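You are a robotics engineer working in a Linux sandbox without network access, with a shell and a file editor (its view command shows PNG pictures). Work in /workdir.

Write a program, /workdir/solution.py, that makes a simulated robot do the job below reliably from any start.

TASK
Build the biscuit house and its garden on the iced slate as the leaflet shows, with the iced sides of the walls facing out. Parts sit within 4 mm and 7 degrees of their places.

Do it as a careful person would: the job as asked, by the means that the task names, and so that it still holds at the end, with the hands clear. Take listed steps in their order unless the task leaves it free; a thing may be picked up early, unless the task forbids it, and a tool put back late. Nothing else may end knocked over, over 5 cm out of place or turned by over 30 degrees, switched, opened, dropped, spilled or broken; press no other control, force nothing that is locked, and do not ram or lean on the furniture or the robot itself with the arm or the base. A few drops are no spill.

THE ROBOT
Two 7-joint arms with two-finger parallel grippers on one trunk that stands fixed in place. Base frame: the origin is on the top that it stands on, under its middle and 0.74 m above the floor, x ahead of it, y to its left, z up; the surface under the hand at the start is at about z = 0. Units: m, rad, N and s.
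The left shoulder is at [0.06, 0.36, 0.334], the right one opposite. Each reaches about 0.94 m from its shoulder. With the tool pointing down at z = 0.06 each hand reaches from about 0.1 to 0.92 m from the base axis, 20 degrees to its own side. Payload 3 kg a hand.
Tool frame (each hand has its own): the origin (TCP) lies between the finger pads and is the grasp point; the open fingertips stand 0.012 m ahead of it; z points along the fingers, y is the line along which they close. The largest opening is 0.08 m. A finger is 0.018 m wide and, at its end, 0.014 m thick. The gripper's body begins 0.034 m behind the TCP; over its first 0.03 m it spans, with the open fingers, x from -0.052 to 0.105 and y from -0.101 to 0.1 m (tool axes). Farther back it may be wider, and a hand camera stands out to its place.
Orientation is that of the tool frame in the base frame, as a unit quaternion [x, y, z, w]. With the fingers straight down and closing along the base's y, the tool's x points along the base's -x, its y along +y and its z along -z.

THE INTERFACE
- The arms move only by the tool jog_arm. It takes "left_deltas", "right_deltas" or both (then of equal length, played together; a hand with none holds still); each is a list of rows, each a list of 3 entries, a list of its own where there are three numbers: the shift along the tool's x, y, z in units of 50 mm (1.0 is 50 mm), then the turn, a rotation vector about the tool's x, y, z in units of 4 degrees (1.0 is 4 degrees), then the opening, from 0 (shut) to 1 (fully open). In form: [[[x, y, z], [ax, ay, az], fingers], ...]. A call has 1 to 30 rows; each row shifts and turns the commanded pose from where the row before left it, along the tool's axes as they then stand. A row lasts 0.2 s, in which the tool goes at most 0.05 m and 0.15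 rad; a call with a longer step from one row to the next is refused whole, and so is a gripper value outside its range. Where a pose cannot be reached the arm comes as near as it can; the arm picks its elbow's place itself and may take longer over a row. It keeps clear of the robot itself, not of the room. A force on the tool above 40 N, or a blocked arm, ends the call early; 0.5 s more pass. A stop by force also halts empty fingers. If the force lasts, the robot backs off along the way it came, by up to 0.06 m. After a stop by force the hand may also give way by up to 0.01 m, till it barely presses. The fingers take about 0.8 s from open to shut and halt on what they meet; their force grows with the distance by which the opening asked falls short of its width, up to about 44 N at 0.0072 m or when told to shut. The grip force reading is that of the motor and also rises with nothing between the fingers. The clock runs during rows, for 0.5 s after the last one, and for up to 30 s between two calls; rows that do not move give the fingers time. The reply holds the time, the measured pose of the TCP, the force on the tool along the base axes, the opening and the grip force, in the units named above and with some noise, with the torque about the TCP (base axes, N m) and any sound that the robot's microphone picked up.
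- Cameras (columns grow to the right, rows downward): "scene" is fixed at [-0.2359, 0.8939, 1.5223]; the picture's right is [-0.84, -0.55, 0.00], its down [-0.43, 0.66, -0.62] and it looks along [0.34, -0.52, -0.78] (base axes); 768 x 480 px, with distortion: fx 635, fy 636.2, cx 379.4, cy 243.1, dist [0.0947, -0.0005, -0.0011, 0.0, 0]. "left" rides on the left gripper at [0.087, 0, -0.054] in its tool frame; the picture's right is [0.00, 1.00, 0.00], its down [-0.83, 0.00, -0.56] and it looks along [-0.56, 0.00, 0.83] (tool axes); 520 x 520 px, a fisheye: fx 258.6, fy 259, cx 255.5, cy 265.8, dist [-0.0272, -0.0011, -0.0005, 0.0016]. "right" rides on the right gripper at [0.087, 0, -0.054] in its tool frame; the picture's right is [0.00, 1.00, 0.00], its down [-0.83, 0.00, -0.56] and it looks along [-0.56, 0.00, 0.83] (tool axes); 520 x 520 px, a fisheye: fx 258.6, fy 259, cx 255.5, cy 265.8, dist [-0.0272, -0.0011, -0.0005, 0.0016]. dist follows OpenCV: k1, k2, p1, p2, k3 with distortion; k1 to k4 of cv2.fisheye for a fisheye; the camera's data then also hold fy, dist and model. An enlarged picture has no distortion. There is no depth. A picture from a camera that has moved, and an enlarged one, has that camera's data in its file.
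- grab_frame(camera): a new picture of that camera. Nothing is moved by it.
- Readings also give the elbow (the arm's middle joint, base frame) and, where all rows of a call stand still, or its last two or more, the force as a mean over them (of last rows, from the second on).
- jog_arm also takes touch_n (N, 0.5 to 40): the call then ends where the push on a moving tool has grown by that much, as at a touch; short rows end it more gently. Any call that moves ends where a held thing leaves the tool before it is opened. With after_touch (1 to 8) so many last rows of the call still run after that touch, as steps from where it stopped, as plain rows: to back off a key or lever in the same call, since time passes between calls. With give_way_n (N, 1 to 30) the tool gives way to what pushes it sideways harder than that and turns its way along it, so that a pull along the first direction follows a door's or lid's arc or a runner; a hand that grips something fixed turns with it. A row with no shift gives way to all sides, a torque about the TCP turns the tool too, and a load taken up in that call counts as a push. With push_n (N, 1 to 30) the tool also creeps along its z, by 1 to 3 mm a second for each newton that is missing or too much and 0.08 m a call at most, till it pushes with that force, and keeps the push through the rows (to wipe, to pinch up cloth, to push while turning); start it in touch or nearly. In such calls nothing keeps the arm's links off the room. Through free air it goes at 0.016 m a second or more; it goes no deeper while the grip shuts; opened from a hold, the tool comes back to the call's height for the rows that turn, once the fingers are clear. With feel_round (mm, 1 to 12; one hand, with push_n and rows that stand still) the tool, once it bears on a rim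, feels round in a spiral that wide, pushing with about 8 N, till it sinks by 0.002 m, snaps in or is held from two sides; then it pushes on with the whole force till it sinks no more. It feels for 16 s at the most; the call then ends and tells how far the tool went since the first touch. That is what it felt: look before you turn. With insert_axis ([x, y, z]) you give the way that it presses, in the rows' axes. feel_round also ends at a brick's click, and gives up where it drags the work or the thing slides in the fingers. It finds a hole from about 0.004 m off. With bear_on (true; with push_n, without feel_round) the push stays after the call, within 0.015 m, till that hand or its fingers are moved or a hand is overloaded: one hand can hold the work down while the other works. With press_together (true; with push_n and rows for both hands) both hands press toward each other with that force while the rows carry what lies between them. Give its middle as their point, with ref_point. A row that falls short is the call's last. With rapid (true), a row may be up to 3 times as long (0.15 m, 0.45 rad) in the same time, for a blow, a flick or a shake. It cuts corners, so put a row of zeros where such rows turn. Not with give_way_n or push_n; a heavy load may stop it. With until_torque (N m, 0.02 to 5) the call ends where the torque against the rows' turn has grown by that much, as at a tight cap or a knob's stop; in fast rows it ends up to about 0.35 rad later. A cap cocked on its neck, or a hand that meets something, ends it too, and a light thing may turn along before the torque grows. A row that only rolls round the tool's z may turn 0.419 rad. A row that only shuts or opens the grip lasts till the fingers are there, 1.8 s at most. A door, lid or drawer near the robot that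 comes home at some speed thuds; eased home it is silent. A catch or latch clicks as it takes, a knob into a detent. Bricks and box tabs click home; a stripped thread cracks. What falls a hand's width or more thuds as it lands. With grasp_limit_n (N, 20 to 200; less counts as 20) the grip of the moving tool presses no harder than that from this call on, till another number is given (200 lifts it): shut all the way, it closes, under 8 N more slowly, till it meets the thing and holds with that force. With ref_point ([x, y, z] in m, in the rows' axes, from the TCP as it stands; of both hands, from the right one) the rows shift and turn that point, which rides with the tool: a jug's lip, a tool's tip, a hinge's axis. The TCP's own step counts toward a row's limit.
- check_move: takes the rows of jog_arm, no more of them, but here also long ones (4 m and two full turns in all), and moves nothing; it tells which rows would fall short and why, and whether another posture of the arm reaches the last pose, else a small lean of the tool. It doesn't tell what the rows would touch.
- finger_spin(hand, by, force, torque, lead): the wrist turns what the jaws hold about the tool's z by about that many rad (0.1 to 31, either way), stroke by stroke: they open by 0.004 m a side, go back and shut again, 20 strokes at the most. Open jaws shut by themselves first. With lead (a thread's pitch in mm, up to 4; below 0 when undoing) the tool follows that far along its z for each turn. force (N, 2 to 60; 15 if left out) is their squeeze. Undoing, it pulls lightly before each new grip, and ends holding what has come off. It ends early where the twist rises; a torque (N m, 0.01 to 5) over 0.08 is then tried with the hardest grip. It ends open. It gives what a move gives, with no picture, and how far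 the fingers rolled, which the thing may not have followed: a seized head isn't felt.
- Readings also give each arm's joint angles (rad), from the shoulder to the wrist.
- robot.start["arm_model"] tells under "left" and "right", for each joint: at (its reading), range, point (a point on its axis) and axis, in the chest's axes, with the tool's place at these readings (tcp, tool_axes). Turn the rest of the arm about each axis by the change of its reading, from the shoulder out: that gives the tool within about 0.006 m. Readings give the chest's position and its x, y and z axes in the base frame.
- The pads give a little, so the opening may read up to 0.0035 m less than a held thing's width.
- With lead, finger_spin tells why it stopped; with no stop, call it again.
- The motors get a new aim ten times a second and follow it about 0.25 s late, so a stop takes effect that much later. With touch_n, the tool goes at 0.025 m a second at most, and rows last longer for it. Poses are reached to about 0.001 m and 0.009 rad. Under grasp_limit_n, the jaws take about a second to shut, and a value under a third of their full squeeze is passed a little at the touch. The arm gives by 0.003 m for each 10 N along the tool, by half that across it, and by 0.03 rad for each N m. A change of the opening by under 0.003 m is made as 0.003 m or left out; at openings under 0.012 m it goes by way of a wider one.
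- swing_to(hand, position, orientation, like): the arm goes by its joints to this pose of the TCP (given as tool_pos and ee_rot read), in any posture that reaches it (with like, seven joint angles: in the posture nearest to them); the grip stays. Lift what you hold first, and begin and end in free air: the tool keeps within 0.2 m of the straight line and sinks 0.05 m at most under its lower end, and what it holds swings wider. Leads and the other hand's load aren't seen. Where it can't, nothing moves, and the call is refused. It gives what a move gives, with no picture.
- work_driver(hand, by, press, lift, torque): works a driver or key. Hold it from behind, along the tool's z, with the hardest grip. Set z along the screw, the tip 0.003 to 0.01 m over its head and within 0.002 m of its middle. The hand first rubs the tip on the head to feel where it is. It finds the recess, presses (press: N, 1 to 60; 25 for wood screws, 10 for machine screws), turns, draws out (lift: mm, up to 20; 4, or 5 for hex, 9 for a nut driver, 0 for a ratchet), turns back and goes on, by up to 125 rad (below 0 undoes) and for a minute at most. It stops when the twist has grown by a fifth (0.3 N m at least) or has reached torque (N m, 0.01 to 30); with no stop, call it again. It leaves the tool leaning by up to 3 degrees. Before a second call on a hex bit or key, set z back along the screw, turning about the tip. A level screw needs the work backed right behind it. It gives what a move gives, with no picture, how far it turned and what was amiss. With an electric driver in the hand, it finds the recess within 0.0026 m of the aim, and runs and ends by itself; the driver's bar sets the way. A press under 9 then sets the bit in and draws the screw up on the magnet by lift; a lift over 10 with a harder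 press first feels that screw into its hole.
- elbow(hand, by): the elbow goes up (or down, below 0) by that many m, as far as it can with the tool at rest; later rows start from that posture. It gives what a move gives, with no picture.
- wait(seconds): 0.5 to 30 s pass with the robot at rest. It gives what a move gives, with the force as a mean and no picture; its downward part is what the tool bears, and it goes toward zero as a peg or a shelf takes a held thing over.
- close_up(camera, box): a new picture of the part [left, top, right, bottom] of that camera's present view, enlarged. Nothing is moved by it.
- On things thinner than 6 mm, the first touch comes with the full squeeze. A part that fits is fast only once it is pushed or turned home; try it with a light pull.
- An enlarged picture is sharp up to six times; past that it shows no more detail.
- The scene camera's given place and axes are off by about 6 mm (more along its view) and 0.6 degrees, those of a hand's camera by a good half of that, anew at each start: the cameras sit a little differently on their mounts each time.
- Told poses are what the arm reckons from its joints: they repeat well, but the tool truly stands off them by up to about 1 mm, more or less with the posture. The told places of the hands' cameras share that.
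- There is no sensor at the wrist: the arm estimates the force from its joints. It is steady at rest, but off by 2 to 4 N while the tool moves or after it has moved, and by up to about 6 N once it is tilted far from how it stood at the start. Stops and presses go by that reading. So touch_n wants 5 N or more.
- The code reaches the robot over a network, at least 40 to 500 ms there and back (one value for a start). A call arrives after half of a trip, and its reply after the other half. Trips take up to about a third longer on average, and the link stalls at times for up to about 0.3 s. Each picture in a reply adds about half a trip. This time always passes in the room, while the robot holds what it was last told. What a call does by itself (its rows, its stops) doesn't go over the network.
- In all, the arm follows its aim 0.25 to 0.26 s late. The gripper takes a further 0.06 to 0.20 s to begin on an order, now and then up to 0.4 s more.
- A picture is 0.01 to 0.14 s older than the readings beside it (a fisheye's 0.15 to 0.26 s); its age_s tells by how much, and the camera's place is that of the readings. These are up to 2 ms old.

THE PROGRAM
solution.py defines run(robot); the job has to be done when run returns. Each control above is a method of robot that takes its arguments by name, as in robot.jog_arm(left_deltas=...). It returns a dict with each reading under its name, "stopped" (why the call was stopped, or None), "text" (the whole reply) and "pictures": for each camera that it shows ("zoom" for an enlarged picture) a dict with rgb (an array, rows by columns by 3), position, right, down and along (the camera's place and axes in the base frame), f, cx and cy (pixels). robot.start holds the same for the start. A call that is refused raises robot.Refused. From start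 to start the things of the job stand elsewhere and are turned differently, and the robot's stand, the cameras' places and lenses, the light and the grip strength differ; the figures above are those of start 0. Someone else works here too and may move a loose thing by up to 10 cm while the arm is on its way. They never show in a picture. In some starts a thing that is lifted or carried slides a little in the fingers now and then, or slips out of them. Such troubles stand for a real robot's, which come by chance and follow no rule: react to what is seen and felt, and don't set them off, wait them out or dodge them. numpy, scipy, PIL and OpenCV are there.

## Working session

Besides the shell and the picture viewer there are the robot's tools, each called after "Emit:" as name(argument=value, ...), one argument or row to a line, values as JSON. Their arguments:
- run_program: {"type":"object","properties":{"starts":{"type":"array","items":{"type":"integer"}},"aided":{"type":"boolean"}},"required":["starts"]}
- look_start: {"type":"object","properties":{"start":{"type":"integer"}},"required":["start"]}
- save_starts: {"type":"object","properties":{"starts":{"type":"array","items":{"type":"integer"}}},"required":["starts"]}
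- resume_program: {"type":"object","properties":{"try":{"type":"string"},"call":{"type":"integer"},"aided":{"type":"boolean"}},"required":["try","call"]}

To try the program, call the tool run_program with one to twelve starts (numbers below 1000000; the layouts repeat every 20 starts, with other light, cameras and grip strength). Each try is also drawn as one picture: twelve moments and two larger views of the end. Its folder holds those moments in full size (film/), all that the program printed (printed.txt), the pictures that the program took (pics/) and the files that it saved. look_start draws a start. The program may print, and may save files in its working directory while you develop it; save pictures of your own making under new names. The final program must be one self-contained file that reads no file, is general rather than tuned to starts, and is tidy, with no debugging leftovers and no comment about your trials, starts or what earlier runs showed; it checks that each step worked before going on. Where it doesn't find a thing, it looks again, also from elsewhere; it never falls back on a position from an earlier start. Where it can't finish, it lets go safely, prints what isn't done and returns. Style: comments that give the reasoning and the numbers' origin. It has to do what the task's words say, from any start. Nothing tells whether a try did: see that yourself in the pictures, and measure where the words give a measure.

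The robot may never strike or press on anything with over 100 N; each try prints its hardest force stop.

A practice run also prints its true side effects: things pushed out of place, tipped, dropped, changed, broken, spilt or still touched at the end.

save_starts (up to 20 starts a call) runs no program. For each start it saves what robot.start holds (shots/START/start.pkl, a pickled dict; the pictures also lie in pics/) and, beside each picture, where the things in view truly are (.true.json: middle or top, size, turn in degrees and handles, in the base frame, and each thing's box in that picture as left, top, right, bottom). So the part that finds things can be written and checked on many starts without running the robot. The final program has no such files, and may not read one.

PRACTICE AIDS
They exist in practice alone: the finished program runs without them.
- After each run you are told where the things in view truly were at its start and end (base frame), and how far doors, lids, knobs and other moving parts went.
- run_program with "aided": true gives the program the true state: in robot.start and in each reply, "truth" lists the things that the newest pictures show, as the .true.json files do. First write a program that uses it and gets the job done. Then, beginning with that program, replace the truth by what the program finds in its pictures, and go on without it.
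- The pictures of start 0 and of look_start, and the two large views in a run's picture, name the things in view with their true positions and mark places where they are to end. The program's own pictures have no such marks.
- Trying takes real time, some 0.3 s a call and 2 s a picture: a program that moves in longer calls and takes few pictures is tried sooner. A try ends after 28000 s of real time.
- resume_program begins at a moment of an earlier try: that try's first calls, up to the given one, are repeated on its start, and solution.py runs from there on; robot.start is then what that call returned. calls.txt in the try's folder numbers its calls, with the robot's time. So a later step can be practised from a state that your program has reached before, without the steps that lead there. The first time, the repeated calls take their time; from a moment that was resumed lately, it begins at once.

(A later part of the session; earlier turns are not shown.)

```bash
cd /workdir; cat src/j_looking.py src/e_arm.py
```

```text
# ---------------------------------------------------------------- looking

SLATE_CORNERS = lattice([-SLATE_HALF[0], SLATE_HALF[0]], [-SLATE_HALF[1], SLATE_HALF[1]], [0, ICING_TOP])
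# The directions from which the left hand surveys its half of the bench; the right one mirrors them:
# target x and y, heading and pitch in degrees, distance.
OVERVIEW = (0.33, 0.0, -30, 78, 0.42)
BENCH_VIEWS = [(0.42, 0.27, 0, 58, 0.34), (0.36, 0.30, 90, 68, 0.36), (0.28, 0.40, -175, 72, 0.36),
               (0.38, 0.38, -80, 72, 0.36)]
GOOD_FIT, POOR_FIT = 0.33, 0.2      # see quality()
# What to expect of the slate in a view, given another one: each posture has its own error.
BETWEEN_POSTURES = [0.002, 0.002, 0.001, radians(0.15), radians(0.15), radians(0.3)]
# The pads fix a part along the line on which they close; it may slide and swivel between them.
IN_THE_FINGERS = [0.003, 0.001, 0.002, 0.02, 0.1, 0.04]
STAR_GIVE = 0.03        # the share by which a star may be narrower, along that line and across it


def alike(kind):
    """Until their icing has been looked at, the two gables are alike."""
    return DOOR_GABLE if kind is WINDOW_GABLE else kind


def slate_rims(slate):
    """The piped rims of grooves and sockets, which hide the foot of a part."""
    return SLATE_SOLIDS.at(slate).only(slice(1, None))


def fit_held(kind, pose, pads, own, watched, slate, solids, looseness=1.0):
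    """Fits a held part and the slate together, in the holding hand's view and the other one's.
    `slate` is as the other hand sees it. Gives the poses of both as the holding arm reckons, and
    how well the views agree with the part's."""
    spreads = np.array(BETWEEN_POSTURES + IN_THE_FINGERS + [STAR_GIVE if kind in STARS else 1e-6] * 2)
    if kind in STARS + [TIP]:
        spreads[11] = 0.15
    elif kind.colours == "biscuit":     # gripped by its faces, it lies flat on the pads
        spreads[[9, 11]] = 0.004
    spreads[6:12] *= looseness
    in_pads, hiding = inv(pads) @ pose, solids + slate_rims(slate)

    def poses(numbers):
        axes = turn(-yaw_of(inv(in_pads) @ turn(pi / 2 * Z)) * Z)
        squeezed = inv(axes) @ np.diag([*1 + numbers[12:], 1, 1]) @ axes
        S, P = slate @ nudge(numbers[:6]), pads @ nudge(numbers[6:12]) @ in_pads @ squeezed
        return S, P, slate @ inv(S) @ P

    def match(numbers, reach):
        S, P, seen = poses(numbers)
        return [match_slate(own, S, reach, solids + kind.solids.at(P)), match_part(kind, P, own, reach, hiding),
                match_part(kind, seen, watched, reach, hiding)]

    offset = inv(slate) @ fit_slate(own, slate, solids + kind.solids.at(pose))[0]
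    numbers = np.r_[offset[:3, 3], rotvec_of(offset), np.zeros(8)]
    numbers[6:] = best_guess(match(numbers, 0.007)[1:], lambda six: poses(np.r_[numbers[:6], six])[1:], spreads[6:])
    for reach in (0.002, 0.0013, 0.001):
        matches = match(numbers, reach)
        numbers = solve(lambda u: np.concatenate([softened(m.misses(T)) for m, T in zip(matches, poses(u))]),
                        spreads, numbers)
    S, P, seen = poses(numbers)
    note("  held", [(len(m.points), float(round(agreement([m], T), 2))) for m, T in zip(matches, (S, P, seen))],
         (numbers * np.array([1000] * 3 + [57.3] * 3 + [1000] * 3 + [57.3] * 3 + [100] * 2)).round(1).tolist())
    return S, poses(np.r_[numbers[:12], 0, 0])[1], (agreement(matches[1:2], P) + agreement(matches[2:], seen)) / 2


class Lookout:
    """Takes the pictures that tell where things are, and keeps the scene up to date."""

    def __init__(self, arms, pilot):
        self.arms, self.pilot, self.scene = arms, pilot, pilot.scene
        self.is_watched = False

    def aim(self, arm, target, heading, pitch, distance):
        """Brings the camera to see the target from about this direction (in degrees)."""
        choices = [(abs(swerve) / 60 + steeper / 12 + 12 * farther,
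                    viewpoint(arm, target, radians(heading + swerve), radians(pitch + steeper), distance + farther))
                   for swerve in (0, 15, -15, 30, -30, 60, -60) for steeper in (0, 8, 16) for farther in (0, 0.05)]
        arm.open_wide()
        if not self.pilot.go_to_one_of(arm, choices):
            return False
        arm.rest()
        return True

    def overview(self, arm):
        x, y, heading, pitch, distance = OVERVIEW
        if not self.aim(arm, np.array([x, y, 0]), heading * arm.side, pitch, distance):
            raise Trouble("the %s hand can't get over the bench" % arm.hand)
        return arm.snap()

    def bench_views(self, arm, swerve=0):
        views = []
        for x, y, heading, pitch, distance in BENCH_VIEWS:
            target = np.array([x, y * arm.side, 0])
            if self.aim(arm, target, (heading + swerve) * arm.side, pitch, distance):
                views += [arm.snap(), arm.snap(disc(target, 0.17))]
        return views

    def calibrate(self, arm):
        """Calibrates the arm's camera on the slate; gives its views of the bench. Where the
        close views don't agree, the slate was moved in between, and it starts anew."""
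        for _ in range(3):
            wide = self.overview(arm)
            slate = spot_slate(wide)
            close = [arm.snap(disc(slate[:3, 3], 0.15)) for heading in (-130, -40, 50)
                     if self.aim(arm, slate[:3, 3], heading * arm.side, 76, 0.33)]
            views = [wide] + self.bench_views(arm)
            slate = calibrate(arm.eye, close + views[:1] + views[1::2], slate)
            agreed = [agreement([match_slate(view, slate, 0.0015, Solids())], slate) for view in close]
            note("calibrated", arm.hand, np.round(agreed, 2), slate[:3, 3].round(4), round(math.degrees(yaw_of(slate)), 2))
            if len(agreed) > 1 and min(agreed) > 0.4:
                arm.eye.white, self.scene.slate = white_of(close, slate), slate
                return views
        raise Trouble("the slate was not found")

    def free_arms(self):
        return [arm for arm in self.arms if not arm.load]

    def all_bench_views(self, swerve=0):
        return [view for arm in self.free_arms() for view in self.bench_views(arm, swerve)]

    def survey(self, places, views):
        """Finds the boards and the parts for these places anew: where they were before, anywhere
        on the bench, fallen in any way, and at last with more pictures from other sides."""
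        scene = self.scene
        scene.read_bench(views)
        before = [part for part in scene.parts if not part.place]
        scene.parts = [part for part in scene.parts if part.place]
        missing, found = [alike(place.kind) for place in places], []

        def look(least, *candidates):
            for part in scene.find(missing, itertools.chain(*candidates), views, least):
                missing.remove(part.kind)
                found.append(part)

        look(GOOD_FIT, [(alike(part.kind), [slightly_turned(part.kind, part.pose)]) for part in before]
             or scene.likely_stances(missing, views))
        look(0.8 * GOOD_FIT, scene.likely_stances(missing, views), scene.fallen_stances(missing, views))
        if missing:
            views = views + self.all_bench_views(45)
            look(0.85 * POOR_FIT, scene.likely_stances(missing, views), scene.fallen_stances(missing, views),
                 [(alike(p.kind), [slightly_turned(p.kind, scene.slate @ p.pose)]) for p in places[:3]])
        redness = {part: self.face_out(part, views) for part in found if part.kind in (DOOR_GABLE, WALL)}
        gables = sorted((part for part in redness if part.kind is DOOR_GABLE), key=redness.get)
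        wanted = [place.kind for place in places]
        if WINDOW_GABLE in wanted and gables and (DOOR_GABLE not in wanted or redness[gables[0]] < 0.05):
            gables[0].kind = WINDOW_GABLE

    def face_out(self, part, views):
        """Turns a biscuit's frame so that the icing is on its -y side; gives the share of red there."""
        solids = self.scene.part_solids(part)
        shares, heights = decoration(part, views, solids)
        for side in (1, -1):
            arm = max(self.free_arms(), key=lambda arm: arm.side * part.middle[1])
            if np.ptp(shares.sum(1)) < 0.04 and self.aim(arm, part.middle, math.degrees(yaw_of(part.pose)) + 90 * side,
                                                         50, 0.26):
                views = views + [arm.snap(disc(part.middle, 0.08))]
                shares, heights = decoration(part, views, solids)
        note("icing", part.kind.name, shares.round(3).tolist(), (1000 * heights.ravel()).round(1))
        # Where it lies bare side up, the icing is underneath. A wall's windows are above its middle.
        front = np.argmax(shares.sum(1) + 0.025 * part.pose[2, 1] * np.array([0.5, -0.5]))
        part.pose = part.pose @ turn(front * pi * Z)
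        if part.kind is WALL and not part.is_upright and heights[front] < 0:
            part.pose = turned(WALL, part.pose, pi * Y)
        return shares[:, 1].max()

    def confirm(self, arm, part):
        """Measures a part from just above its grasp; tells whether it is still there."""
        kind = part.kind
        view = arm.snap(apply(part.pose, kind.mesh.points))
        solids = self.scene.part_solids(part) + kind.rack_under(part.pose)
        pose = search(kind, slightly_turned(kind, part.pose), lattice(steps(0.004, 0.002), steps(0.004, 0.002), [0]),
                      [view], solids)[1]
        tilt = 0.02 if part.is_upright else 0.1
        # The tip's ribs are too fine for that search to tell how it is turned.
        pose, agreed = max((refine(kind, guess, [view], [0.002, 0.002, 0.0005, tilt, tilt, 0.1], solids)
                            for guess in (slightly_turned(kind, pose) if kind is TIP else [pose])),
                           key=lambda fit: fit[1])
        rating = quality(kind, pose, agreed, [view], solids)
        note(" confirm", kind.name, round(rating, 2), round(agreed, 2), show(inv(part.pose) @ pose))
        keep("confirm", kind, pose, [view], solids)
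        if rating > POOR_FIT:
            self.scene.lay(part, pose)
        return rating > POOR_FIT

    def post_watcher(self, arm, goal, postures):
        """Brings the other hand's camera to where it sees a part at its goal, and the slate,
        from another side than the holding hand's camera does."""
        watcher, target = arm.other, goal.middle
        tool = arm.kinematics.forward(postures[-1])[0][0]
        own_sight = unit(target - (tool @ arm.eye.mount)[:3, 3])
        hiding = self.scene.part_solids() + self.scene.room.above(0.03) + arm.bodies(postures[-1]) + MAST
        skin = apply(goal.pose, goal.kind.skin)
        rim = apply(self.scene.slate, slate_edges(Z)[0][::8])
        choices = []
        for heading, pitch, distance in itertools.product(around(18), (22, 30, 40, 52), (0.32, 0.40, 0.50, 0.62)):
            pose = viewpoint(watcher, target, heading, radians(pitch), distance)
            camera = (pose @ watcher.eye.mount)[:3, 3]
            across = norm(np.cross(own_sight, unit(target - camera)))
            seen = (1 - hiding.hide(camera, skin).mean()) * (1 - hiding.hide(camera, rim).mean())
            cramped = 10 * max(0, 0.2 - pose[0, 3])         # beside the mast
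            choices.append((5 * (1 - seen * across) + 3 * distance + abs(pitch - 30) / 100 + cramped, pose))
        watcher.open_wide()
        self.is_watched = self.pilot.go_to_one_of(watcher, choices, union(arm.bodies(joints) for joints in postures))
        note(" watcher", self.is_watched, show(inv(shift(*target)) @ shift(*watcher.pose[:3, 3])))
        watcher.rest()

    def both_views(self, arm, part):
        """The hand's own view and the watcher's, with the slate as the watcher sees it. Where the
        other hand has found no place to watch from, the own camera stands in for it."""
        scene, watcher = self.scene, arm.other if self.is_watched else arm
        watched = watcher.snap(np.r_[apply(scene.slate, SLATE_CORNERS), apply(part.pose, part.kind.skin)])
        slate, agreed = fit_slate(watched, scene.slate, scene.part_solids(part) + part.solids)
        note("  slate", round(agreed, 2), show(inv(scene.slate) @ slate))
        if agreed < 0.35:
            keep("lost", part.kind, scene.slate, [watched], scene.part_solids(part) + part.solids)
            raise Trouble("the slate is not where it was")
        return arm.snap(), watched, slate

    def gauge(self, arm, is_known=True):
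        """Measures where the part sits in the fingers, and where the slate is as this arm reckons.
        Gives both views, brought into line with that. Near its place much of the part is hidden,
        so a grasp that is known already gives way only to a fit that is clearly better."""
        part, kind = arm.load, arm.load.kind
        part.pose, pads = arm.pose @ inv(arm.grasp), arm.pose @ shift(z=PAD_MIDDLE)
        own, watched, seen_slate = self.both_views(arm, part)
        solids = self.scene.part_solids()

        def fit(guess, looseness, best=(None, None, -1)):
            new = fit_held(kind, guess, pads, own, watched, seen_slate, solids, looseness)
            return new if new[2] > best[2] + 0.07 else best

        best = fit(part.pose, 0.25 if is_known else 1)
        if is_known and best[2] < 0.85:
            best = fit(part.pose, 1, best)
        if best[2] < 0.65:
            # It may have slid, swivelled between the pads or, as a star, turned round its axis.
            poses = [pads @ turn(radians(a) * Y) @ inv(pads) @ part.pose @ turn(radians(b) * Z)
                     for a in range(-30, 31, 6) for b in ((-15, 0, 15, 30) if kind in STARS else (0,))]
            shifts = lattice(steps(0.009, 0.003), [0], np.arange(-0.006, 0.016, 0.003)) @ pads[:3, :3].T
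            best = fit(search(kind, poses, shifts, [own, watched], solids + slate_rims(seen_slate))[1], 1, best)
        slate, pose, agreed = best
        if agreed < 0.35 and arm.squeeze < FIRM:
            arm.lose()
        watched.told = slate @ inv(seen_slate) @ watched.told
        keep("gauge", kind, pose, [own, watched], solids + slate_rims(slate))
        self.scene.set_slate(slate)
        if agreed > 0.3:
            part.pose, arm.grasp = pose, inv(pose) @ arm.pose
        return [own, watched]

    def offered(self, giver):
        """The pose of the part in this hand as the other arm sees and reckons it, and that arm's view."""
        kind, view = giver.load.kind, giver.other.snap()
        pose, agreed = refine(kind, giver.pose @ inv(giver.grasp), [view], [0.003] * 3 + [0.015] * 3, Solids())
        note(" offered", round(agreed, 2), show(giver.grasp @ inv(giver.pose) @ pose))
        keep("offered", kind, pose, [view], Solids())
        return pose, view

    def gauge_aloft(self, arm):
        """Measures a biscuit that is held by its edges, which shows its face to the hand's own camera."""
        view = arm.snap()
        pose, agreed = refine(arm.load.kind, arm.pose @ inv(arm.grasp), [view], [0.003, 0.002, 0.002, 0.1, 0.15, 0.15],
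                              Solids(), frame=arm.pose @ shift(z=PAD_END))
        note(" aloft", round(agreed, 2), show(arm.grasp @ inv(arm.pose) @ pose))
        keep("aloft", arm.load.kind, pose, [view], Solids())
        if agreed > 0.4:
            arm.grasp = inv(pose) @ arm.pose

    def is_upside_down(self, arm):
        """Has the other hand look under the wall in this one, for the height of its windows."""
        pose = arm.pose @ inv(arm.grasp)
        self.aim(arm.other, apply(pose, WALL.middle), math.degrees(math.atan2(pose[1, 1], pose[0, 1])), 15, 0.28)
        pose, view = self.offered(arm)
        note(" underneath", decoration(Part(WALL, pose), [view], Solids()))
        return decoration(Part(WALL, pose), [view], Solids())[1][0] < 0

    def remeasure(self, part, place, views):
        """Fits a part at its place; tells whether it is there. Much of it is hidden there, so the fit
        starts from what the place allows: in a slot, a part can only lean."""
        kind, solids = part.kind, self.scene.part_solids(part) + slate_rims(self.scene.slate)
        seat = min((self.scene.slate @ place.pose @ turn(angle * Z) for angle in kind.turns),
                   key=lambda pose: apart(pose, part.pose)[1])
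        spreads = [0.001, 0.0005, 0.0007, 0.04, 0.02, 0.01] if place.is_slot else [0.0015, 0.0015, 0.001, 0.02, 0.02, 0.08]
        pose, agreed = refine(kind, seat, views, spreads, solids, frame=seat @ shift(z=0.005))
        if agreed < 0.8:
            loose = refine(kind, part.pose, views, [0.005] * 3 + [0.1, 0.1, 0.25], solids)
            note("  loose", round(agreed, 2), round(loose[1], 2), show(inv(seat) @ loose[0]))
            pose, agreed = loose if loose[1] > agreed + 0.15 else (pose, agreed)
        note(" remeasure", kind.name, round(agreed, 2), show(inv(seat) @ pose))
        keep("remeasure%d" % (1000 * place.pose[0, 3]), kind, pose, views, solids)
        if agreed > 0.4:
            part.pose = pose
        return agreed > 0.4

    def inspect(self, arm, part, place):
        """Measures a part that this hand has just let go of; tells whether it is there."""
        own, watched, slate = self.both_views(arm, part)
        watched.told = self.scene.slate @ inv(slate) @ watched.told
        return self.remeasure(part, place, [own, watched])

    def slate_views(self):
        """Close views of the slate from several sides, all brought into line with its pose in the
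        scene. If they don't show it where it was, it is looked for from above."""
        scene, arms = self.scene, self.free_arms()
        for _ in range(3):
            fits, corners = [], apply(scene.slate, np.r_[SLATE_CORNERS, SLATE_CORNERS * [0.8, 0.8, 8]])
            for arm, heading in itertools.product(arms, (-130, -40, 30)[:4 - len(arms)]):
                if self.aim(arm, apply(scene.slate, 0.04 * Z), heading * arm.side, 52, 0.33):
                    view = arm.snap(corners)
                    fits.append((view, *fit_slate(view, scene.slate, scene.part_solids())))
            note(" slate views", [round(fit[2], 2) for fit in fits])
            fits = [fit for fit in fits if fit[2] > 0.5]
            if len(fits) > 1:
                scene.set_slate(planar(*np.mean([fit[1][:2, 3] for fit in fits], 0), 0, yaw_of(fits[0][1])))
                for view, slate, _ in fits:
                    view.told = scene.slate @ inv(slate) @ view.told
                return [fit[0] for fit in fits]
            view = self.overview(arms[0])
            scene.set_slate(spot_slate(view))
            scene.set_slate(fit_slate(view, scene.slate, scene.part_solids())[0])
        raise Trouble("the slate was not found")

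# ---------------------------------------------------------------- the robot's controls

ROW_SHIFT, ROW_TURN = 0.05, radians(4)      # the units of jog_arm's rows
FAST, SLOW, CREEP = 0.03, 0.004, 0.001      # m per row of 0.2 s
GUARD = 7.0         # N; the force reading wanders by up to 4 N while the arm moves
GRIP_FORCE = 20     # N; the lowest limit there is, as everything here is food
NO_LIMIT = 200      # only without a limit do the jaws go straight to the opening asked
FIRM = 4.0          # N; under this, the motor's reading does not tell whether something is held


class Arm:
    """One arm's state and its moves. Moves are made relative to the measured pose, which takes
    out the offset of about 1 mm between the commanded pose and the reached one."""

    def __init__(self, hand, robot, arms):
        self.hand, self.robot, self.arms = hand, robot, arms
        self.kinematics = Kinematics(hand, robot.start)
        self.side = np.sign(self.kinematics.shoulder[1])
        self.read(robot.start)
        self.eye = Eye(robot.start["pictures"][hand], self.pose)
        self.opening = min(self.gap, MAX_GAP)
        self.load = None        # the part in the fingers
        self.grasp = None       # the tool's pose in that part's frame
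        self.hold = None        # the fingers' gap and force when they took it

    @property
    def other(self):
        return self.arms[OTHER[self.hand]]

    def read(self, reply):
        if self.hand + "_tool_pos" in reply:
            self.pose = shift(*reply[self.hand + "_tool_pos"])
            self.pose[:3, :3] = Rotation.from_quat(reply[self.hand + "_ee_rot"]).as_matrix()
            self.joints = np.array(reply[self.hand + "_joint angles"], float)
            self.gap = float(reply[self.hand + "_finger_gap"])
            self.squeeze = float(reply[self.hand + "_finger_force"])

    def call(self, control, **arguments):
        reply = getattr(self.robot, control)(**arguments)
        for arm in self.arms.values():
            arm.read(reply)
        for arm in self.arms.values():
            if arm.load and (arm.is_slack() or "left the tool" in (reply.get("stopped") or "")):
                arm.lose()
        return reply

    def is_slack(self):
        """Whether the fingers have lost their hold. A star that turns in them gets thinner, but not by half."""
        gap, squeeze = self.hold
        return self.gap < gap / 2 or squeeze > FIRM and self.squeeze < FIRM / 5

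    def lose(self):
        name, self.load = self.load.kind.name, None
        raise Trouble("the %s slipped out of the fingers" % name)

    def bodies(self, joints=None):
        """Hand and links as solids; a link's sphere becomes a cube a little smaller than it."""
        tools, spheres = self.kinematics.forward(self.joints if joints is None else joints)
        links = Solids([shift(*c) for c in spheres[0]], np.outer(0.9 * RADII, np.ones(3)), 0 * RADII)
        return (HAND_BODY + fingers(self.gap)).at(tools[0]) + links

    def rows(self, poses, pace):
        """Rows along straight pieces through these poses; a turn counts with a lever of 0.1 m.
        The robot rounds each row to 0.1 mm, so what is rounded off is made up for in the next."""
        rows, last = [], self.pose
        for start, end in zip([self.pose] + poses, poses):
            length, angle = apart(start, end)
            count = math.ceil(max(length / pace, angle / min(10 * pace, 0.14), 1e-6))
            for i in range(1, count + 1):
                step = inv(last) @ blend(start, end, i / count)
                offset, rotvec = step[:3, 3].round(4), rotvec_of(step).round(3)
                last = last @ shift(*offset) @ turn(rotvec)
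                rows.append([(offset / ROW_SHIFT).tolist(), (rotvec / ROW_TURN).tolist(), self.opening / MAX_GAP])
        return rows

    def move(self, *poses, pace=FAST, guard=None):
        """Goes through the poses; tells whether it got to the last one without being stopped."""
        rows = self.rows(list(poses), pace)
        options = {"touch_n": guard} if guard else {}
        for first in range(0, len(rows), 30):
            reply = self.call("jog_arm", **{self.hand + "_deltas": rows[first:first + 30]}, **options)
            if reply["stopped"]:
                note("stopped", self.hand, reply["stopped"], np.round(self.pose[:3, 3] - poses[-1][:3, 3], 4))
                if "on something" in reply["stopped"]:
                    raise Trouble("the %s arm leant on something" % self.hand)
                return False
        length, angle = apart(self.pose, poses[-1])
        return length < 0.006 and angle < radians(3)

    def settle(self, pose, within=0.0004):
        """Removes what is left of the error. The joints stick and slip by about 0.3 mm, so a whole
        correction would overshoot."""
        for _ in range(3):
            if is_within(apart(self.pose, pose), (within, radians(0.35))):
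                break
            self.move(blend(self.pose, pose, 0.7), pace=SLOW)

    def feel_in(self):
        """Presses a jammed part down in a spiral of 2 mm, until it finds its slot and is home."""
        still = [[0, 0, 0], [0, 0, 0], self.opening / MAX_GAP]
        reply = self.call("jog_arm", **{self.hand + "_deltas": [still] * 2}, push_n=6, feel_round=2,
                          insert_axis=(-self.pose[2, :3]).tolist())
        note("  felt", reply["text"].splitlines()[-2:])

    def swing(self, joints):
        """Goes to a posture by the joints; gives False if the robot finds no way there."""
        pose, before = self.kinematics.forward(joints)[0][0], self.joints
        try:
            reply = self.call("swing_to", hand=self.hand, position=pose[:3, 3].tolist(), like=joints.tolist(),
                              orientation=Rotation.from_matrix(pose[:3, :3]).as_quat().tolist())
        except self.robot.Refused as refusal:
            note("refused", refusal, self.hand, self.joints, joints, self.other.joints)
            return False
        if "left the tool" in (reply["stopped"] or ""):     # a part that was given up has fallen at last
            return self.swing(joints)
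        if reply["stopped"]:
            back = np.clip(before - self.joints, -0.08, 0.08)
            self.move(self.kinematics.forward(self.joints + back)[0][0])
            raise Trouble("the %s arm was stopped on its way" % self.hand)
        return True

    def rest(self):
        """Arm and fingers still creep by up to 1 mm for half a second after a move."""
        self.call("wait", seconds=0.5)

    def set_fingers(self, opening):
        self.opening = float(np.clip(opening, 0, MAX_GAP))
        still = [[0, 0, 0], [0, 0, 0], self.opening / MAX_GAP]
        self.call("jog_arm", **{self.hand + "_deltas": [still] * 4}, grasp_limit_n=NO_LIMIT if opening else GRIP_FORCE)

    def set_exactly(self, opening):
        """Sets a small opening to about 0.2 mm, in free air. The jaws move by whole millimetres, but
        a stroke of over 40 mm ends anywhere within half a millimetre, so that is repeated until it
        suits. The gap reads in steps of up to 0.4 mm, so it is read at several openings."""
        for i in range(40):
            self.set_fingers(MAX_GAP - 0.001 * (i % 5))
            misses = []
            for wider in (0.004, 0.011, 0.007, 0):
                self.set_fingers(opening + wider)
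                misses.append(self.gap - self.opening)
                if abs(np.mean(misses)) > 0.00006 + 0.00001 * i + 0.00025 / len(misses):
                    break
            else:
                note("  exact", i, np.round(1000 * np.array(misses), 2))
                return

    def pinch(self, openings):
        """Closes the fingers to each of these openings in turn; they make no steps under 3 mm."""
        for opening in openings:
            if self.opening < opening + 0.003:
                self.set_fingers(self.opening + 0.003)
            self.set_fingers(opening)
            note("  pinch", opening, self.gap, self.squeeze)

    def open_wide(self):
        """Takes the fingers out of the middle of the camera's picture."""
        if self.opening < MAX_GAP:
            self.set_fingers(MAX_GAP)

    def snap(self, points=None):
        """A picture, enlarged to these points unless they fill most of the fisheye anyway."""
        box = None if points is None else self.eye.box_round(points, self.pose)
        if box is None or box[2] - box[0] > 360:
            picture = self.call("grab_frame", camera=self.hand)["pictures"][self.hand]
        else:
            picture = self.call("close_up", camera=self.hand, box=box)["pictures"]["zoom"]
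        own_hand = (PALM + fingers(self.gap)).at(self.pose)
        return View(picture, self.eye, own_hand + self.bodies().beyond(self.pose[:3, 3], 0.25) + MAST
                    + self.other.bodies())
```

```bash
cd /workdir; cat src/a_head.py src/b_shapes.py; cat dev/hooks.py dev/mk.sh
```

```text
"""Builds the biscuit house and its garden on the iced slate, in the leaflet's order.

The hand cameras are first calibrated on the slate. Every part is then found by its colour,
measured by fitting its outline, taken with a grasp that suits both its rack and its place,
measured again in the fingers together with the slate, and lowered under a force guard.
Lengths are in m, angles in rad, poses are 4x4 matrices in the base frame.
"""
import functools
import heapq
import itertools
import math
from math import pi, radians

import cv2
import numpy as np
from numpy.linalg import inv, norm
from scipy.ndimage import maximum_filter1d
from scipy.optimize import least_squares
from scipy.spatial.transform import Rotation

HANDS = ("left", "right")
OTHER = {"left": "right", "right": "left"}
X, Y, Z = np.eye(3)


class Trouble(Exception):
    """A step did not work; the caller looks again and retries."""


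class Impasse(Trouble):
    """There is nothing left to try, unless a new look shows things otherwise."""


def note(*words):
    pass


keep = show = note


# ---------------------------------------------------------------- poses

def shift(x=0.0, y=0.0, z=0.0):
    T = np.eye(4)
    T[:3, 3] = x, y, z
    return T


def turn(rotvec):
    T = np.eye(4)
    T[:3, :3] = Rotation.from_rotvec(rotvec).as_matrix()
    return T


def planar(x, y, z, yaw=0.0):
    return shift(x, y, z) @ turn(yaw * Z)


def raised(pose, height):
    return shift(z=height) @ pose


def apply(T, points):
    return np.asarray(points, float) @ T[:3, :3].T + T[:3, 3]


def rotvec_of(T):
    return Rotation.from_matrix(T[:3, :3]).as_rotvec()


def yaw_of(T):
    return math.atan2(T[1, 0], T[0, 0])


def unit(v):
    return v / (norm(v, axis=-1, keepdims=True) + 1e-12)


def level(heading):
    return np.array([math.cos(heading), math.sin(heading), 0.0])


def tool_down(heading, lean=0.0):
    """Fingers down, the camera looking along `heading`; a lean above 0 tips the wrist that way."""
    return turn(heading * Z) @ turn((pi + lean) * Y)


def nudge(six):
    """The pose for a shift (first three numbers) and a rotation vector (last three)."""
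    return shift(*six[:3]) @ turn(six[3:])


def blend(A, B, share):
    """The pose that lies so far on the straight way from A to B."""
    T = A @ turn(share * rotvec_of(inv(A) @ B))
    T[:3, 3] += share * (B[:3, 3] - A[:3, 3])
    return T


def apart(A, B):
    """Distance and angle between two poses."""
    return norm(A[:3, 3] - B[:3, 3]), norm(rotvec_of(inv(A) @ B))


def is_within(errors, limits):
    return all(error < limit for error, limit in zip(errors, limits))


# ---------------------------------------------------------------- solids, for clearance and sight

class Solids:
    """Boxes and upright cylinders: a pose, half sizes and a flag for round ones each."""

    def __init__(self, poses=(), halves=(), rounds=()):
        self.poses = np.reshape(poses, (-1, 4, 4))
        self.halves = np.reshape(halves, (-1, 3))
        self.rounds = np.array(rounds, bool)

    def __add__(self, other):
        return Solids(np.r_[self.poses, other.poses], np.r_[self.halves, other.halves],
                      np.r_[self.rounds, other.rounds])

    def at(self, T):
        return Solids(T @ self.poses, self.halves, self.rounds)

    def grown(self, by):
        return Solids(self.poses, self.halves + by, self.rounds)

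    def only(self, keep):
        return Solids(self.poses[keep], self.halves[keep], self.rounds[keep])

    def near(self, point, reach):
        return self.only(self.distances(point[None])[:, 0] < reach)

    def beyond(self, point, reach):
        return self.only(self.distances(point[None])[:, 0] >= reach)

    def above(self, height):
        """The solids that reach higher than this."""
        return self.only(self.poses[:, 2, 3] + (np.abs(self.poses[:, 2, :3]) * self.halves).sum(1) > height)

    def _local(self, points):
        return (points - self.poses[:, None, :3, 3]) @ self.poses[:, :3, :3]

    def distances(self, points):
        """Signed distance of every point (columns) from every solid (rows)."""
        local = np.abs(self._local(points))
        local[self.rounds, :, 0] = np.hypot(local[self.rounds, :, 0], local[self.rounds, :, 1])
        local[self.rounds, :, 1] = 0
        over = local - self.halves[:, None]
        x, y, z = over[..., 0], over[..., 1], over[..., 2]
        out = np.sqrt(np.maximum(x, 0) ** 2 + np.maximum(y, 0) ** 2 + np.maximum(z, 0) ** 2)
        return out + np.minimum(np.maximum(np.maximum(x, y), z), 0)

    def distance(self, points):
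        flat = np.reshape(points, (-1, 3))
        return self.distances(flat).min(0, initial=1.0).reshape(np.shape(points)[:-1])

    def hide(self, eye, points, grow=0.001):
        """Which points are hidden from the eye (slab test; the last 2 mm of a ray don't count)."""
        start = self._local(eye[None])
        step = self._local(points - 0.002 * unit(points - eye)) - start + 1e-12
        half = self.halves[:, None] + grow
        a, b = (-half - start) / step, (half - start) / step
        enter, leave = np.minimum(a, b).max(2), np.maximum(a, b).min(2)
        return ((enter < leave) & (enter < 1) & (leave > 0)).any(0)

    def skin(self, spacing):
        """Points all over the solids' faces."""
        out = []
        for T, half, is_round in zip(self.poses, self.halves, self.rounds):
            axes = [np.linspace(-1, 1, int(2 * h / spacing) + 2) for h in half]
            grid = np.stack(np.meshgrid(*axes), -1).reshape(-1, 3)
            grid = grid[np.abs(grid).max(1) > 0.999]
            if is_round:
                grid[:, :2] /= np.maximum(norm(grid[:, :2], axis=1, keepdims=True), 1)
            out.append(apply(T, grid * half))
        return np.concatenate(out)


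def box(x, y, z, is_round=False):
    """A box from its ranges; a single number r stands for -r to r."""
    spans = np.array([(-s, s) if np.isscalar(s) else sorted(s) for s in (x, y, z)], float)
    return Solids([shift(*spans.mean(1))], [np.diff(spans)[:, 0] / 2], [is_round])


def post(radius, z):
    return box(radius, radius, z, True)


def union(solids):
    return sum(solids, Solids())


# The hand in its tool frame, measured on one hand with the other's camera. It lies within the
# robot's data (body from 0.034 behind the TCP, x -0.052 to 0.105, y +-0.101).
PALM = box(0.024, 0.101, (-0.034, -0.055)) + box(0.031, 0.102, (-0.055, -0.100))
HAND_BODY = union([
    PALM,
    box((-0.053, -0.024), 0.019, (-0.042, -0.084)),                             # box on its back
    box((0.074, 0.110), 0.016, (-0.046, -0.084)),                               # camera
    box((0.030, 0.075), 0.010, (-0.066, -0.100)),                               # camera stalk
    box(0.046, 0.095, (-0.100, -0.150))])                                       # flange
PAD_MIDDLE, PAD_END = 0.0035, 0.012     # the pads run from -0.005 to 0.012 along the tool
MAX_GAP = 0.08


def fingers(gap):
    """Both fingers: a pad 16 mm thick, then a shank that slants outwards."""
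    steps = [(0.009, 0.0, 0.016, (-0.005, PAD_END)), (0.010, 0.008, 0.022, (-0.014, -0.005)),
             (0.011, 0.011, 0.027, (-0.034, -0.014))]
    return union(box(x, (side * (gap / 2 + a), side * (gap / 2 + b)), z)
                 for side in (1, -1) for x, a, b, z in steps)


@functools.cache
def finger_skin(gap, spacing=0.004):
    return fingers(gap).skin(spacing)


BODY_SKIN = HAND_BODY.skin(0.009)
COARSE_BODY_SKIN = HAND_BODY.skin(0.035)


# ---------------------------------------------------------------- the parts

class Mesh:
    """Lofts (stacks of anticlockwise rings) with points along their edges, to predict outlines."""

    def __init__(self, lofts, spacing=0.002):
        self.faces = []
        for rings in map(np.array, lofts):
            self.faces += [rings[0][::-1], rings[-1]]
            for low, high in zip(rings, rings[1:]):
                self.faces += [np.array([low[i - 1], low[i], high[i], high[i - 1]])
                               for i in range(len(low))]
        edges = {}
        for face in self.faces:
            normal = unit(np.cross(face, np.roll(face, -1, 0)).sum(0))
            for a, b in zip(face, np.roll(face, -1, 0)):
                edges.setdefault(tuple(sorted([tuple(a), tuple(b)])), []).append(normal)
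        rows = []
        for (a, b), normals in edges.items():
            a, b = np.array(a), np.array(b)
            n = max(1, round(norm(b - a) / spacing))
            rows += [[a + (b - a) * (i + 0.5) / n, unit(b - a), *normals] for i in range(n)]
        self.points, self.tangents, self.normals_a, self.normals_b = np.swapaxes(rows, 0, 1)


def lathe(profile, section=(1.0,) * 24):
    """Rings for (radius, height) pairs; `section` scales the radius round the circle."""
    angles = np.arange(len(section)) * 2 * pi / len(section)
    ring = np.c_[np.cos(angles) * section, np.sin(angles) * section, 0 * angles]
    return [r * ring + z * Z for r, z in profile]


def slab(right_half, thickness):
    """An upright biscuit from the right half of its outline (x, z)."""
    outline = list(right_half) + [(-x, z) for x, z in reversed(right_half) if x > 0]
    return [[(x, y, z) for x, z in outline] for y in (thickness / 2, -thickness / 2)]


class Kind:
    """What is known of one sort of part. Its frame has the origin under its middle and z up;
    the icing of a wall or gable is on its -y side.

    grips: (frame between the pads, width there, cost). turns: the angles about its z that leave it
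    looking the same. leans: those of the tool, in degrees, that suit it. rack: what holds it on its
    board, so high above that as `rest` says; a part without one may lie about anywhere. pinches: for
    a part that 20 N would dent, by how much the opening falls short of its width, try by try.
    """

    def __init__(self, name, colours, lofts, solids, grips, turns, leans, rack=None, rest=0.0, pinches=()):
        self.name, self.colours, self.mesh, self.solids = name, colours, Mesh(lofts), solids
        self.grips, self.turns, self.leans, self.pinches = grips, turns, np.radians(leans), pinches
        self.is_loose, self.is_round = rack is None, len(turns) > 6
        self.rack, self.rest = rack or Solids(), rest
        self.skin = solids.skin(0.012)
        self.middle = (self.mesh.points.max(0) + self.mesh.points.min(0)) / 2
        self.radius = norm(self.mesh.points - self.middle, axis=1).max()
        # It is looked for near its top, where neighbours hide least of it.
        self.slice = 0.008 if self.is_loose else 0.8 * self.mesh.points[:, 2].max()

    def rack_under(self, pose):
        return self.rack.at(pose) if is_upright(pose) else Solids()


def is_upright(pose):
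    return pose[2, 2] > math.cos(radians(4))


def around(n):
    return np.arange(n) * 2 * pi / n


def grips(headings, height, width, x=0.0, cost=0.0):
    return [(planar(x, 0, height, heading), width, cost + 10 * abs(x)) for heading in headings]


def rails(half_length):
    return box(half_length, 0.009, (0, 0.008))


# All sizes below were read off close-ups from several sides, to about 0.3 mm.
ROOF_PITCH = radians(35)
GABLE_OUTLINE = [(0.050, 0), (0.050, 0.036), (0.065, 0.0445), (0.0695, 0.051), (0.0655, 0.0545),
                 (0.0605, 0.048), (0.003, 0.088)]
GABLE_SOLIDS = union([box(0.050, 0.003, (0, 0.055)), box(0.0695, 0.003, (0.040, 0.0545))] + [
    box((0, side * 0.069), 0.003, (-0.030, 0)).at(shift(z=0.089) @ turn(side * ROOF_PITCH * Y))
    for side in (1, -1)])
FENCE_OUTLINE = [(0.025, 0)] + [(0.025 - 0.00625 * i, 0.032 if i % 2 else 0.027) for i in range(5)]
STAR_SECTION = (1.0, 0.925, 0.832, 0.795, 0.832, 0.925) * 6     # every 10 degrees, a point on +x
TIP_SECTION = (0.855, 0.875, 0.95, 1.0, 0.95, 0.875) * 8        # a valley on +x
STAR_THICKNESS = 0.011
ALONG_X = turn(pi / 2 * Y)
WIDE_LEANS, SMALL_LEANS = range(-30, 60, 10), range(-30, 40, 10)
# The pads press with 2 to 4 N for each mm. At about 3 N the jaws may snap shut with their full force,
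# so a grip stays well under that (the first two tries only centre the part) or goes straight past it.
LIGHT_PINCH, FIRM_PINCH = (-0.0015, -0.0005, 0.0005), (0.0027,)


def gable(name):
    return Kind(name, "biscuit", [slab(GABLE_OUTLINE, 0.006)], GABLE_SOLIDS,
                [g for x in (0, -0.02, 0.02) for g in grips(around(2), 0.078 - 0.6 * abs(x), 0.006, x, 25 * abs(x))],
                [0.0], SMALL_LEANS, rails(0.03))


def star(name, radius):
    # It is best taken across two valleys, where flat pads centre it; else it may turn in the grip.
    askew = [a for i, a in enumerate(around(24)) if i % 4]
    return Kind(name, "green", [lathe([(radius, 0), (radius, STAR_THICKNESS)], STAR_SECTION)],
                post(0.92 * radius, (0, STAR_THICKNESS)),
                grips(around(6), 0.0105, 1.73 * radius) + grips(askew, 0.0105, 1.97 * radius, cost=2.0),
                around(6), WIDE_LEANS)


def roll_grips(x, cost=0.0):
    # Where the palm lacks room, the hand is tilted round the roll.
    return [(shift(x, 0, 0.007) @ turn(tilt * X) @ planar(0, 0, 0.005, heading), 0.014, cost + 2 * abs(tilt))
            for tilt in np.radians([0, -10, 10]) for heading in around(2)]


DOOR_GABLE, WINDOW_GABLE = gable("door gable"), gable("round window gable")
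WALL = Kind("wall", "biscuit", [slab([(0.046, 0), (0.046, 0.052)], 0.006)], box(0.046, 0.003, (0, 0.052)),
            [g for x in (0, -0.015, 0.015, -0.03, 0.03) for g in grips(around(2), 0.046, 0.006, x, 600 * x * x)],
            [0.0], SMALL_LEANS, rails(0.03))
PANELS = DOOR_GABLE, WINDOW_GABLE, WALL
KNOB = 0.017        # the height of the middle of a roof's red knob
ROOF = Kind("roof", "chocolate",
            [[[(0.035, -0.065, z), (0.035, 0.065, z), (-0.035, 0.065, z), (-0.035, -0.065, z)]
              for z in (0, 0.006)]],
            box(0.035, 0.065, (0, 0.006)) + post(0.009, (0.006, 0.026)),
            grips(around(8), KNOB, 0.0172), around(2), (-30, -15, 0, 15, 30),
            box(0.035, 0.065, (-0.008, 0)), rest=0.008, pinches=FIRM_PINCH)
# Points and tangents of the four scalloped lines of icing on a roof, which show better than its edges.
ROOF_PIPING = np.swapaxes([[(side * (x + 0.004 * math.sin(a % pi)), 0.02 * a / pi, 0.0065),
                            unit(np.array([side * 0.004 * math.cos(a % pi), 0.02 / pi, 0]))]
                           for side in (1, -1) for x in (0.016, 0.028) for a in np.arange(-23.5, 24) * pi / 8], 0, 1)
ROLL_RESTS = 0.04       # it lies on two rests, so far from its middle
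ROLL = Kind("wafer roll", "wafer",
            [[apply(shift(z=0.007) @ ALONG_X, r) for r in lathe([(0.007, -0.06), (0.007, 0.06)])]],
            post(0.007, (-0.06, 0.06)).at(shift(z=0.007) @ ALONG_X),
            [g for x in (0, -0.012, 0.012, -0.024, 0.024) for g in roll_grips(x, 3500 * x * x)], around(2), WIDE_LEANS,
            union(box(0.004, 0.013, (-0.007, 0.005)).at(shift(x)) for x in (-ROLL_RESTS, ROLL_RESTS)),
            rest=0.007, pinches=LIGHT_PINCH)
STICK = Kind("chocolate stick", "chocolate", [lathe([(0.004, 0), (0.004, 0.071), (0.003, 0.072)])],
             post(0.004, (0, 0.072)), grips(around(12), 0.058, 0.008) + grips(around(12), 0.036, 0.008, cost=1.5),
             around(12), SMALL_LEANS, post(0.011, (0, 0.015)))
STARS = [star("large star", 0.0285), star("medium star", 0.02375), star("small star", 0.019),
         star("tiny star", 0.01425)]
# The tip has eight ribs and, like a star, sits best with a valley towards each pad. Beside a board's
# edge the fingers may have to take it higher up, where they hold less of it.
TIP = Kind("meringue tip", "meringue",
           [lathe([(0.011, 0), (0.011, 0.017)], TIP_SECTION) + lathe([(0.010, 0.0171), (0.001, 0.033)], (1.0,) * 48)],
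           post(0.010, (0, 0.020)) + post(0.006, (0.020, 0.033)),
           [g for height, cost in ((0.0105, 0.0), (0.015, 0.7), (0.020, 2.5))
            for askew, width in ((0, 0.019), (-1, 0.020), (1, 0.020), (2, 0.0205))
            for g in grips(around(8) + askew * pi / 16, height, width, cost=cost + 3 * abs(askew))],
           around(16), WIDE_LEANS, pinches=LIGHT_PINCH)
SNOWMAN = Kind("snowman", "sugar red chocolate",
               [lathe([(0.0135, 0), (0.0135, 0.018), (0.011, 0.023), (0.010, 0.026), (0.010, 0.0365),
                       (0.0078, 0.040), (0.007, 0.0401), (0.006, 0.048)])],
               post(0.0135, (0, 0.024)) + post(0.010, (0.024, 0.040)) + post(0.007, (0.040, 0.048)),
               grips(around(12), 0.035, 0.020) + grips(around(12), 0.014, 0.027, cost=1.5), around(12), WIDE_LEANS)
# A fence is taken by its ends, askew where room is short: across its faces the palm would meet the roof.
FENCE = Kind("fence", "wafer", [slab(FENCE_OUTLINE, 0.006)], box(0.025, 0.003, (0, 0.032)),
             [g for a in np.radians([0, -10, 10, -20, 20]) for height in (0.0235, 0.028)
              for g in grips(around(2) + pi / 2 + a, height, 0.050, cost=5 * abs(a) + 100 * (height - 0.0235))],
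             around(2), range(-30, 35, 5), rails(0.018))

# The slate's frame: origin under its middle, x along its long side, the fences on its -y side.
SLATE_HALF, SLATE_TOP = (0.130, 0.100), 0.012
ICING_HALF, ICING_TOP = (0.1253, 0.0954), 0.015
SEAT = 0.016        # the floor of the grooves and sockets
HOUSE, FLOOR_HALF, RAIL_TOP = (-0.042, 0.026), (0.0429, 0.0465), 0.025
SOCKET, SOCKET_TOP, SOCKET_BORE = (0.090, 0.030), 0.028, 0.0042
RING, RING_TOP, RING_BORE = (0.085, -0.062), 0.021, 0.0142
FENCE_SLOTS, FENCE_SLOT_HALF, FENCE_RAIL_TOP = [(-0.088, -0.080), (0.004, -0.080)], (0.0253, 0.0032), 0.023
SLATE_SOLIDS = union([box(*SLATE_HALF, (0, ICING_TOP)),
                      box(0.056, 0.059, (ICING_TOP, RAIL_TOP)).at(shift(*HOUSE)),
                      post(0.011, (ICING_TOP, SOCKET_TOP)).at(shift(*SOCKET)),
                      post(0.019, (ICING_TOP, RING_TOP)).at(shift(*RING))]
                     + [box(0.031, 0.009, (ICING_TOP, FENCE_RAIL_TOP)).at(shift(*s)) for s in FENCE_SLOTS])
BOARD_HALF, BOARD_TOP = (0.140, 0.130), 0.010


HOVER = 0.012       # a held part is measured so far above the mouth of its place
STICK_TOP = SEAT + 0.072


class Place:
    """Where a part belongs on the slate, and its way there: it is measured at the first pose,
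    lined up 3 mm over the mouth, which lies `depth` above its seat, and let go `drop` above that."""

    def __init__(self, kind, pose, depth, drop=0.0):
        self.kind, self.pose = kind, pose
        self.part, self.is_done = None, False       # what sits there, and whether it sits well enough
        self.way = [raised(pose, height) for height in (depth + HOVER, depth + 0.003, drop)]
        self.is_slot = abs(pose[2, 3] - SEAT) < 1e-6
        self.is_in_tree = math.dist(pose[:2, 3], SOCKET) < 1e-6
        self.failures = []      # the arms and grasps with which it could not be filled
        self.mendings = self.shoves = 0
        self.is_deferred = False        # behind the other places of its step


def wall_place(house, side):
    # A wall has only 0.5 mm of play between the gables, whose edges are 60 mm high there. So it
    # goes down between them askew, which leaves 3 mm, and is straightened over its groove.
    place = Place(WALL, house @ planar(side * 0.0466, 0, 0, side * pi / 2), RAIL_TOP - SEAT)
    askew = house @ planar(side * 0.028, 0, 0, side * pi / 2 + radians(23))
    place.way[:1] = [raised(askew, 0.095), raised(askew, 0.020)]
    return place


def roof_place(house, side):
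    # A roof's lower edge rests in the corner of the gables' hooks, which are 8 mm high. It comes
    # down 3 mm uphill of them, and is let go 1 mm from them and 1 mm above the gables.
    slope = house @ shift(side * 0.0605, 0, 0.048) @ turn(side * ROOF_PITCH * Y)
    place = Place(ROOF, slope @ shift(-side * 0.035), 0)
    place.way = [place.pose @ shift(-side * uphill, 0, above)
                 for uphill, above in ((0.003, 0.018), (0.003, 0.004), (0.001, 0.001))]
    return place


def tree_place(kind, tier):
    # The palm, 48 mm above a held star's underside, must stay 4 mm over the stick's top:
    # the lowest stars slide down the rest by themselves.
    seat = SOCKET_TOP + tier * STAR_THICKNESS
    return Place(kind, shift(*SOCKET, seat), STICK_TOP - seat, max(0.0007, STICK_TOP - 0.044 - seat))


def leaflet():
    """The places in the order of the leaflet's steps 2 to 10 (step 1 is the slate itself)."""
    house, groove = shift(*HOUSE, SEAT), RAIL_TOP - SEAT
    return [[Place(WINDOW_GABLE, house @ planar(0, 0.0501, 0, pi), groove),
             Place(DOOR_GABLE, house @ planar(0, -0.0501, 0), groove)],
            [wall_place(house, side) for side in (1, -1)],
            [roof_place(house, side) for side in (1, -1)],
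            # The roll lies in the notch between the roofs; the fingertips must stay above them.
            [Place(ROLL, house @ planar(0, 0, 0.0888, pi / 2), 0.005, 0.003)],
            [Place(STICK, shift(*SOCKET, SEAT), SOCKET_TOP - SEAT)],
            *([tree_place(kind, tier)] for tier, kind in enumerate(STARS + [TIP])),
            [Place(FENCE, shift(*slot, SEAT), FENCE_RAIL_TOP - SEAT) for slot in FENCE_SLOTS]
            + [Place(SNOWMAN, shift(*RING, SEAT), RING_TOP - SEAT)]]


# ---- development hooks
import pickle,time,traceback,os
np.set_printoptions(precision=4,suppress=True,linewidth=200)
LOG=open('log.txt','w');CALLS=[0];T0=time.time();CLOCK=[0]
os.makedirs('k',exist_ok=True)
TROUBLES=[0]
def note(*w):
    TROUBLES[0]+=w[0]=='TROUBLE'
    print('%4d'%CALLS[0],*w,file=LOG,flush=True)
def show(T): return '['+' '.join('%.1f'%v for v in np.r_[T[:3,3]*1000,np.degrees(rotvec_of(T))])+']'
def freeze(v): return {k:x for k,x in v.__dict__.items() if k not in('open_pixels','colour_odds')}|{'lens':v.lens.__dict__,'eye':{k:x for k,x in v.eye.__dict__.items() if k!='lens'},'robot_bodies':v.robot_bodies.__dict__,'rgb':cv2.imencode('.png',v.rgb)[1]}
def keep(tag,kind,pose,views,solids):
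    pickle.dump((tag,kind.name,pose,[freeze(v) for v in views],solids.__dict__),open('k/%04d_%s_%s.pkl'%(CALLS[0],tag,kind.name.replace(' ','')),'wb'))
TRACE=open('trace.txt','w')
USUAL=('head pan','clock','left_','right_','chest','stops so far','left joints allow','right joints allow')
CAP=[7500];MAXT=[4]
class Cap(BaseException): pass
_call=Arm.call
def call(self,control,**a):
    CALLS[0]+=1
    if time.time()-T0>CAP[0] or TROUBLES[0]>MAXT[0]: raise Cap()
    try: r=_call(self,control,**a)
    except Trouble:
        note('SLIP at',control,self.hand,show(self.pose),'other',show(self.other.pose),'clock',CLOCK[0]);raise
    CLOCK[0]=r.get('clock',CLOCK[0])
    odd=[l for l in r['text'].splitlines() if not l.startswith(USUAL)]
    print(CALLS[0],CLOCK[0],round(time.time()-T0),control,self.hand,show(self.pose),self.joints,a.get('like') and np.array(a['like']),self.gap,r.get(self.hand+'_ft_force'),odd if control not in('close_up','grab_frame') else '',file=TRACE,flush=True)
    if control not in('close_up','grab_frame','check_move') and odd: note('   !!',control,self.hand,' | '.join(odd)[:330],'F',r.get(self.hand+'_ft_force'),'gap',self.gap)
    return r
Arm.call=call
_read=Scene.read_bench
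def read_bench(self,views):
    keep('survey',WALL,self.slate,views,self.part_solids());_read(self,views)
Scene.read_bench=read_bench
def all_places(b): return b.places
def dump_state(b):
    s=b.scene;P=all_places(b)
    pickle.dump(dict(eyes=[(a.eye.correction,a.eye.white) for a in b.arms],slate=s.slate,boards=s.boards,racks=s.racks.__dict__,room=s.room.__dict__,area=s.area,joints=[a.joints for a in b.arms],
        parts=[(p.kind.name,p.pose,P.index(p.place) if p.place in P else None) for p in s.parts],done=[p.part is not None for p in P]),open('k/%04d_state.pkl'%CALLS[0],'wb'))
def load_state(b,f):
    d=pickle.load(open(f,'rb'));s=b.scene;P=all_places(b);K={p.kind.name:p.kind for p in P}
    for a,e in zip(b.arms,d['eyes']):a.eye.correction,a.eye.white=e
    s.left_edge=.57;s.slate,s.boards,s.area=d['slate'],d['boards'],d['area'];s.racks=Solids();s.racks.__dict__.update(d['racks']);s.room=Solids();s.room.__dict__.update(d['room'])
    s.parts=[]
    for p,x in zip(P,d['done']):p.part=x or None
    for n,T,i in d['parts']:
        p=Part(K[n],T);s.parts.append(p)
        if i is not None:p.place=P[i];P[i].part=p;P[i].is_done=True
    return d
_fill=Builder.fill
def fill(self,place):
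    dump_state(self);note('== FILL',place.kind.name,'clock',CLOCK[0],'real',round(time.time()-T0));return _fill(self,place)
Builder.fill=fill
def layout(robot):
    return min(range(20),key=lambda n:norm(np.subtract(pickle.load(open('/workdir/shots/%d/start.pkl'%n,'rb'))['left_tool_pos'],robot.start['left_tool_pos'])))
_run=run
def run(robot):
    note('cwd',os.getcwd(),'layout',int(os.getcwd().split('start')[-1].split('_')[0])%20)
    try:_run(robot)
    except Cap: note('CAP');print('dev cap')
    except Exception: note(traceback.format_exc());print(traceback.format_exc()[-600:])
    note('END real',round(time.time()-T0),'cpu',round(time.process_time()),'MB',__import__('resource').getrusage(0).ru_maxrss//1000)
cd /workdir && cat src/*.py dev/hooks.py $1 > solution.py && python -c "import ast;ast.parse(open('solution.py').read())" && python -m pyflakes solution.py 2>/dev/null | grep -v redefinition | head
```

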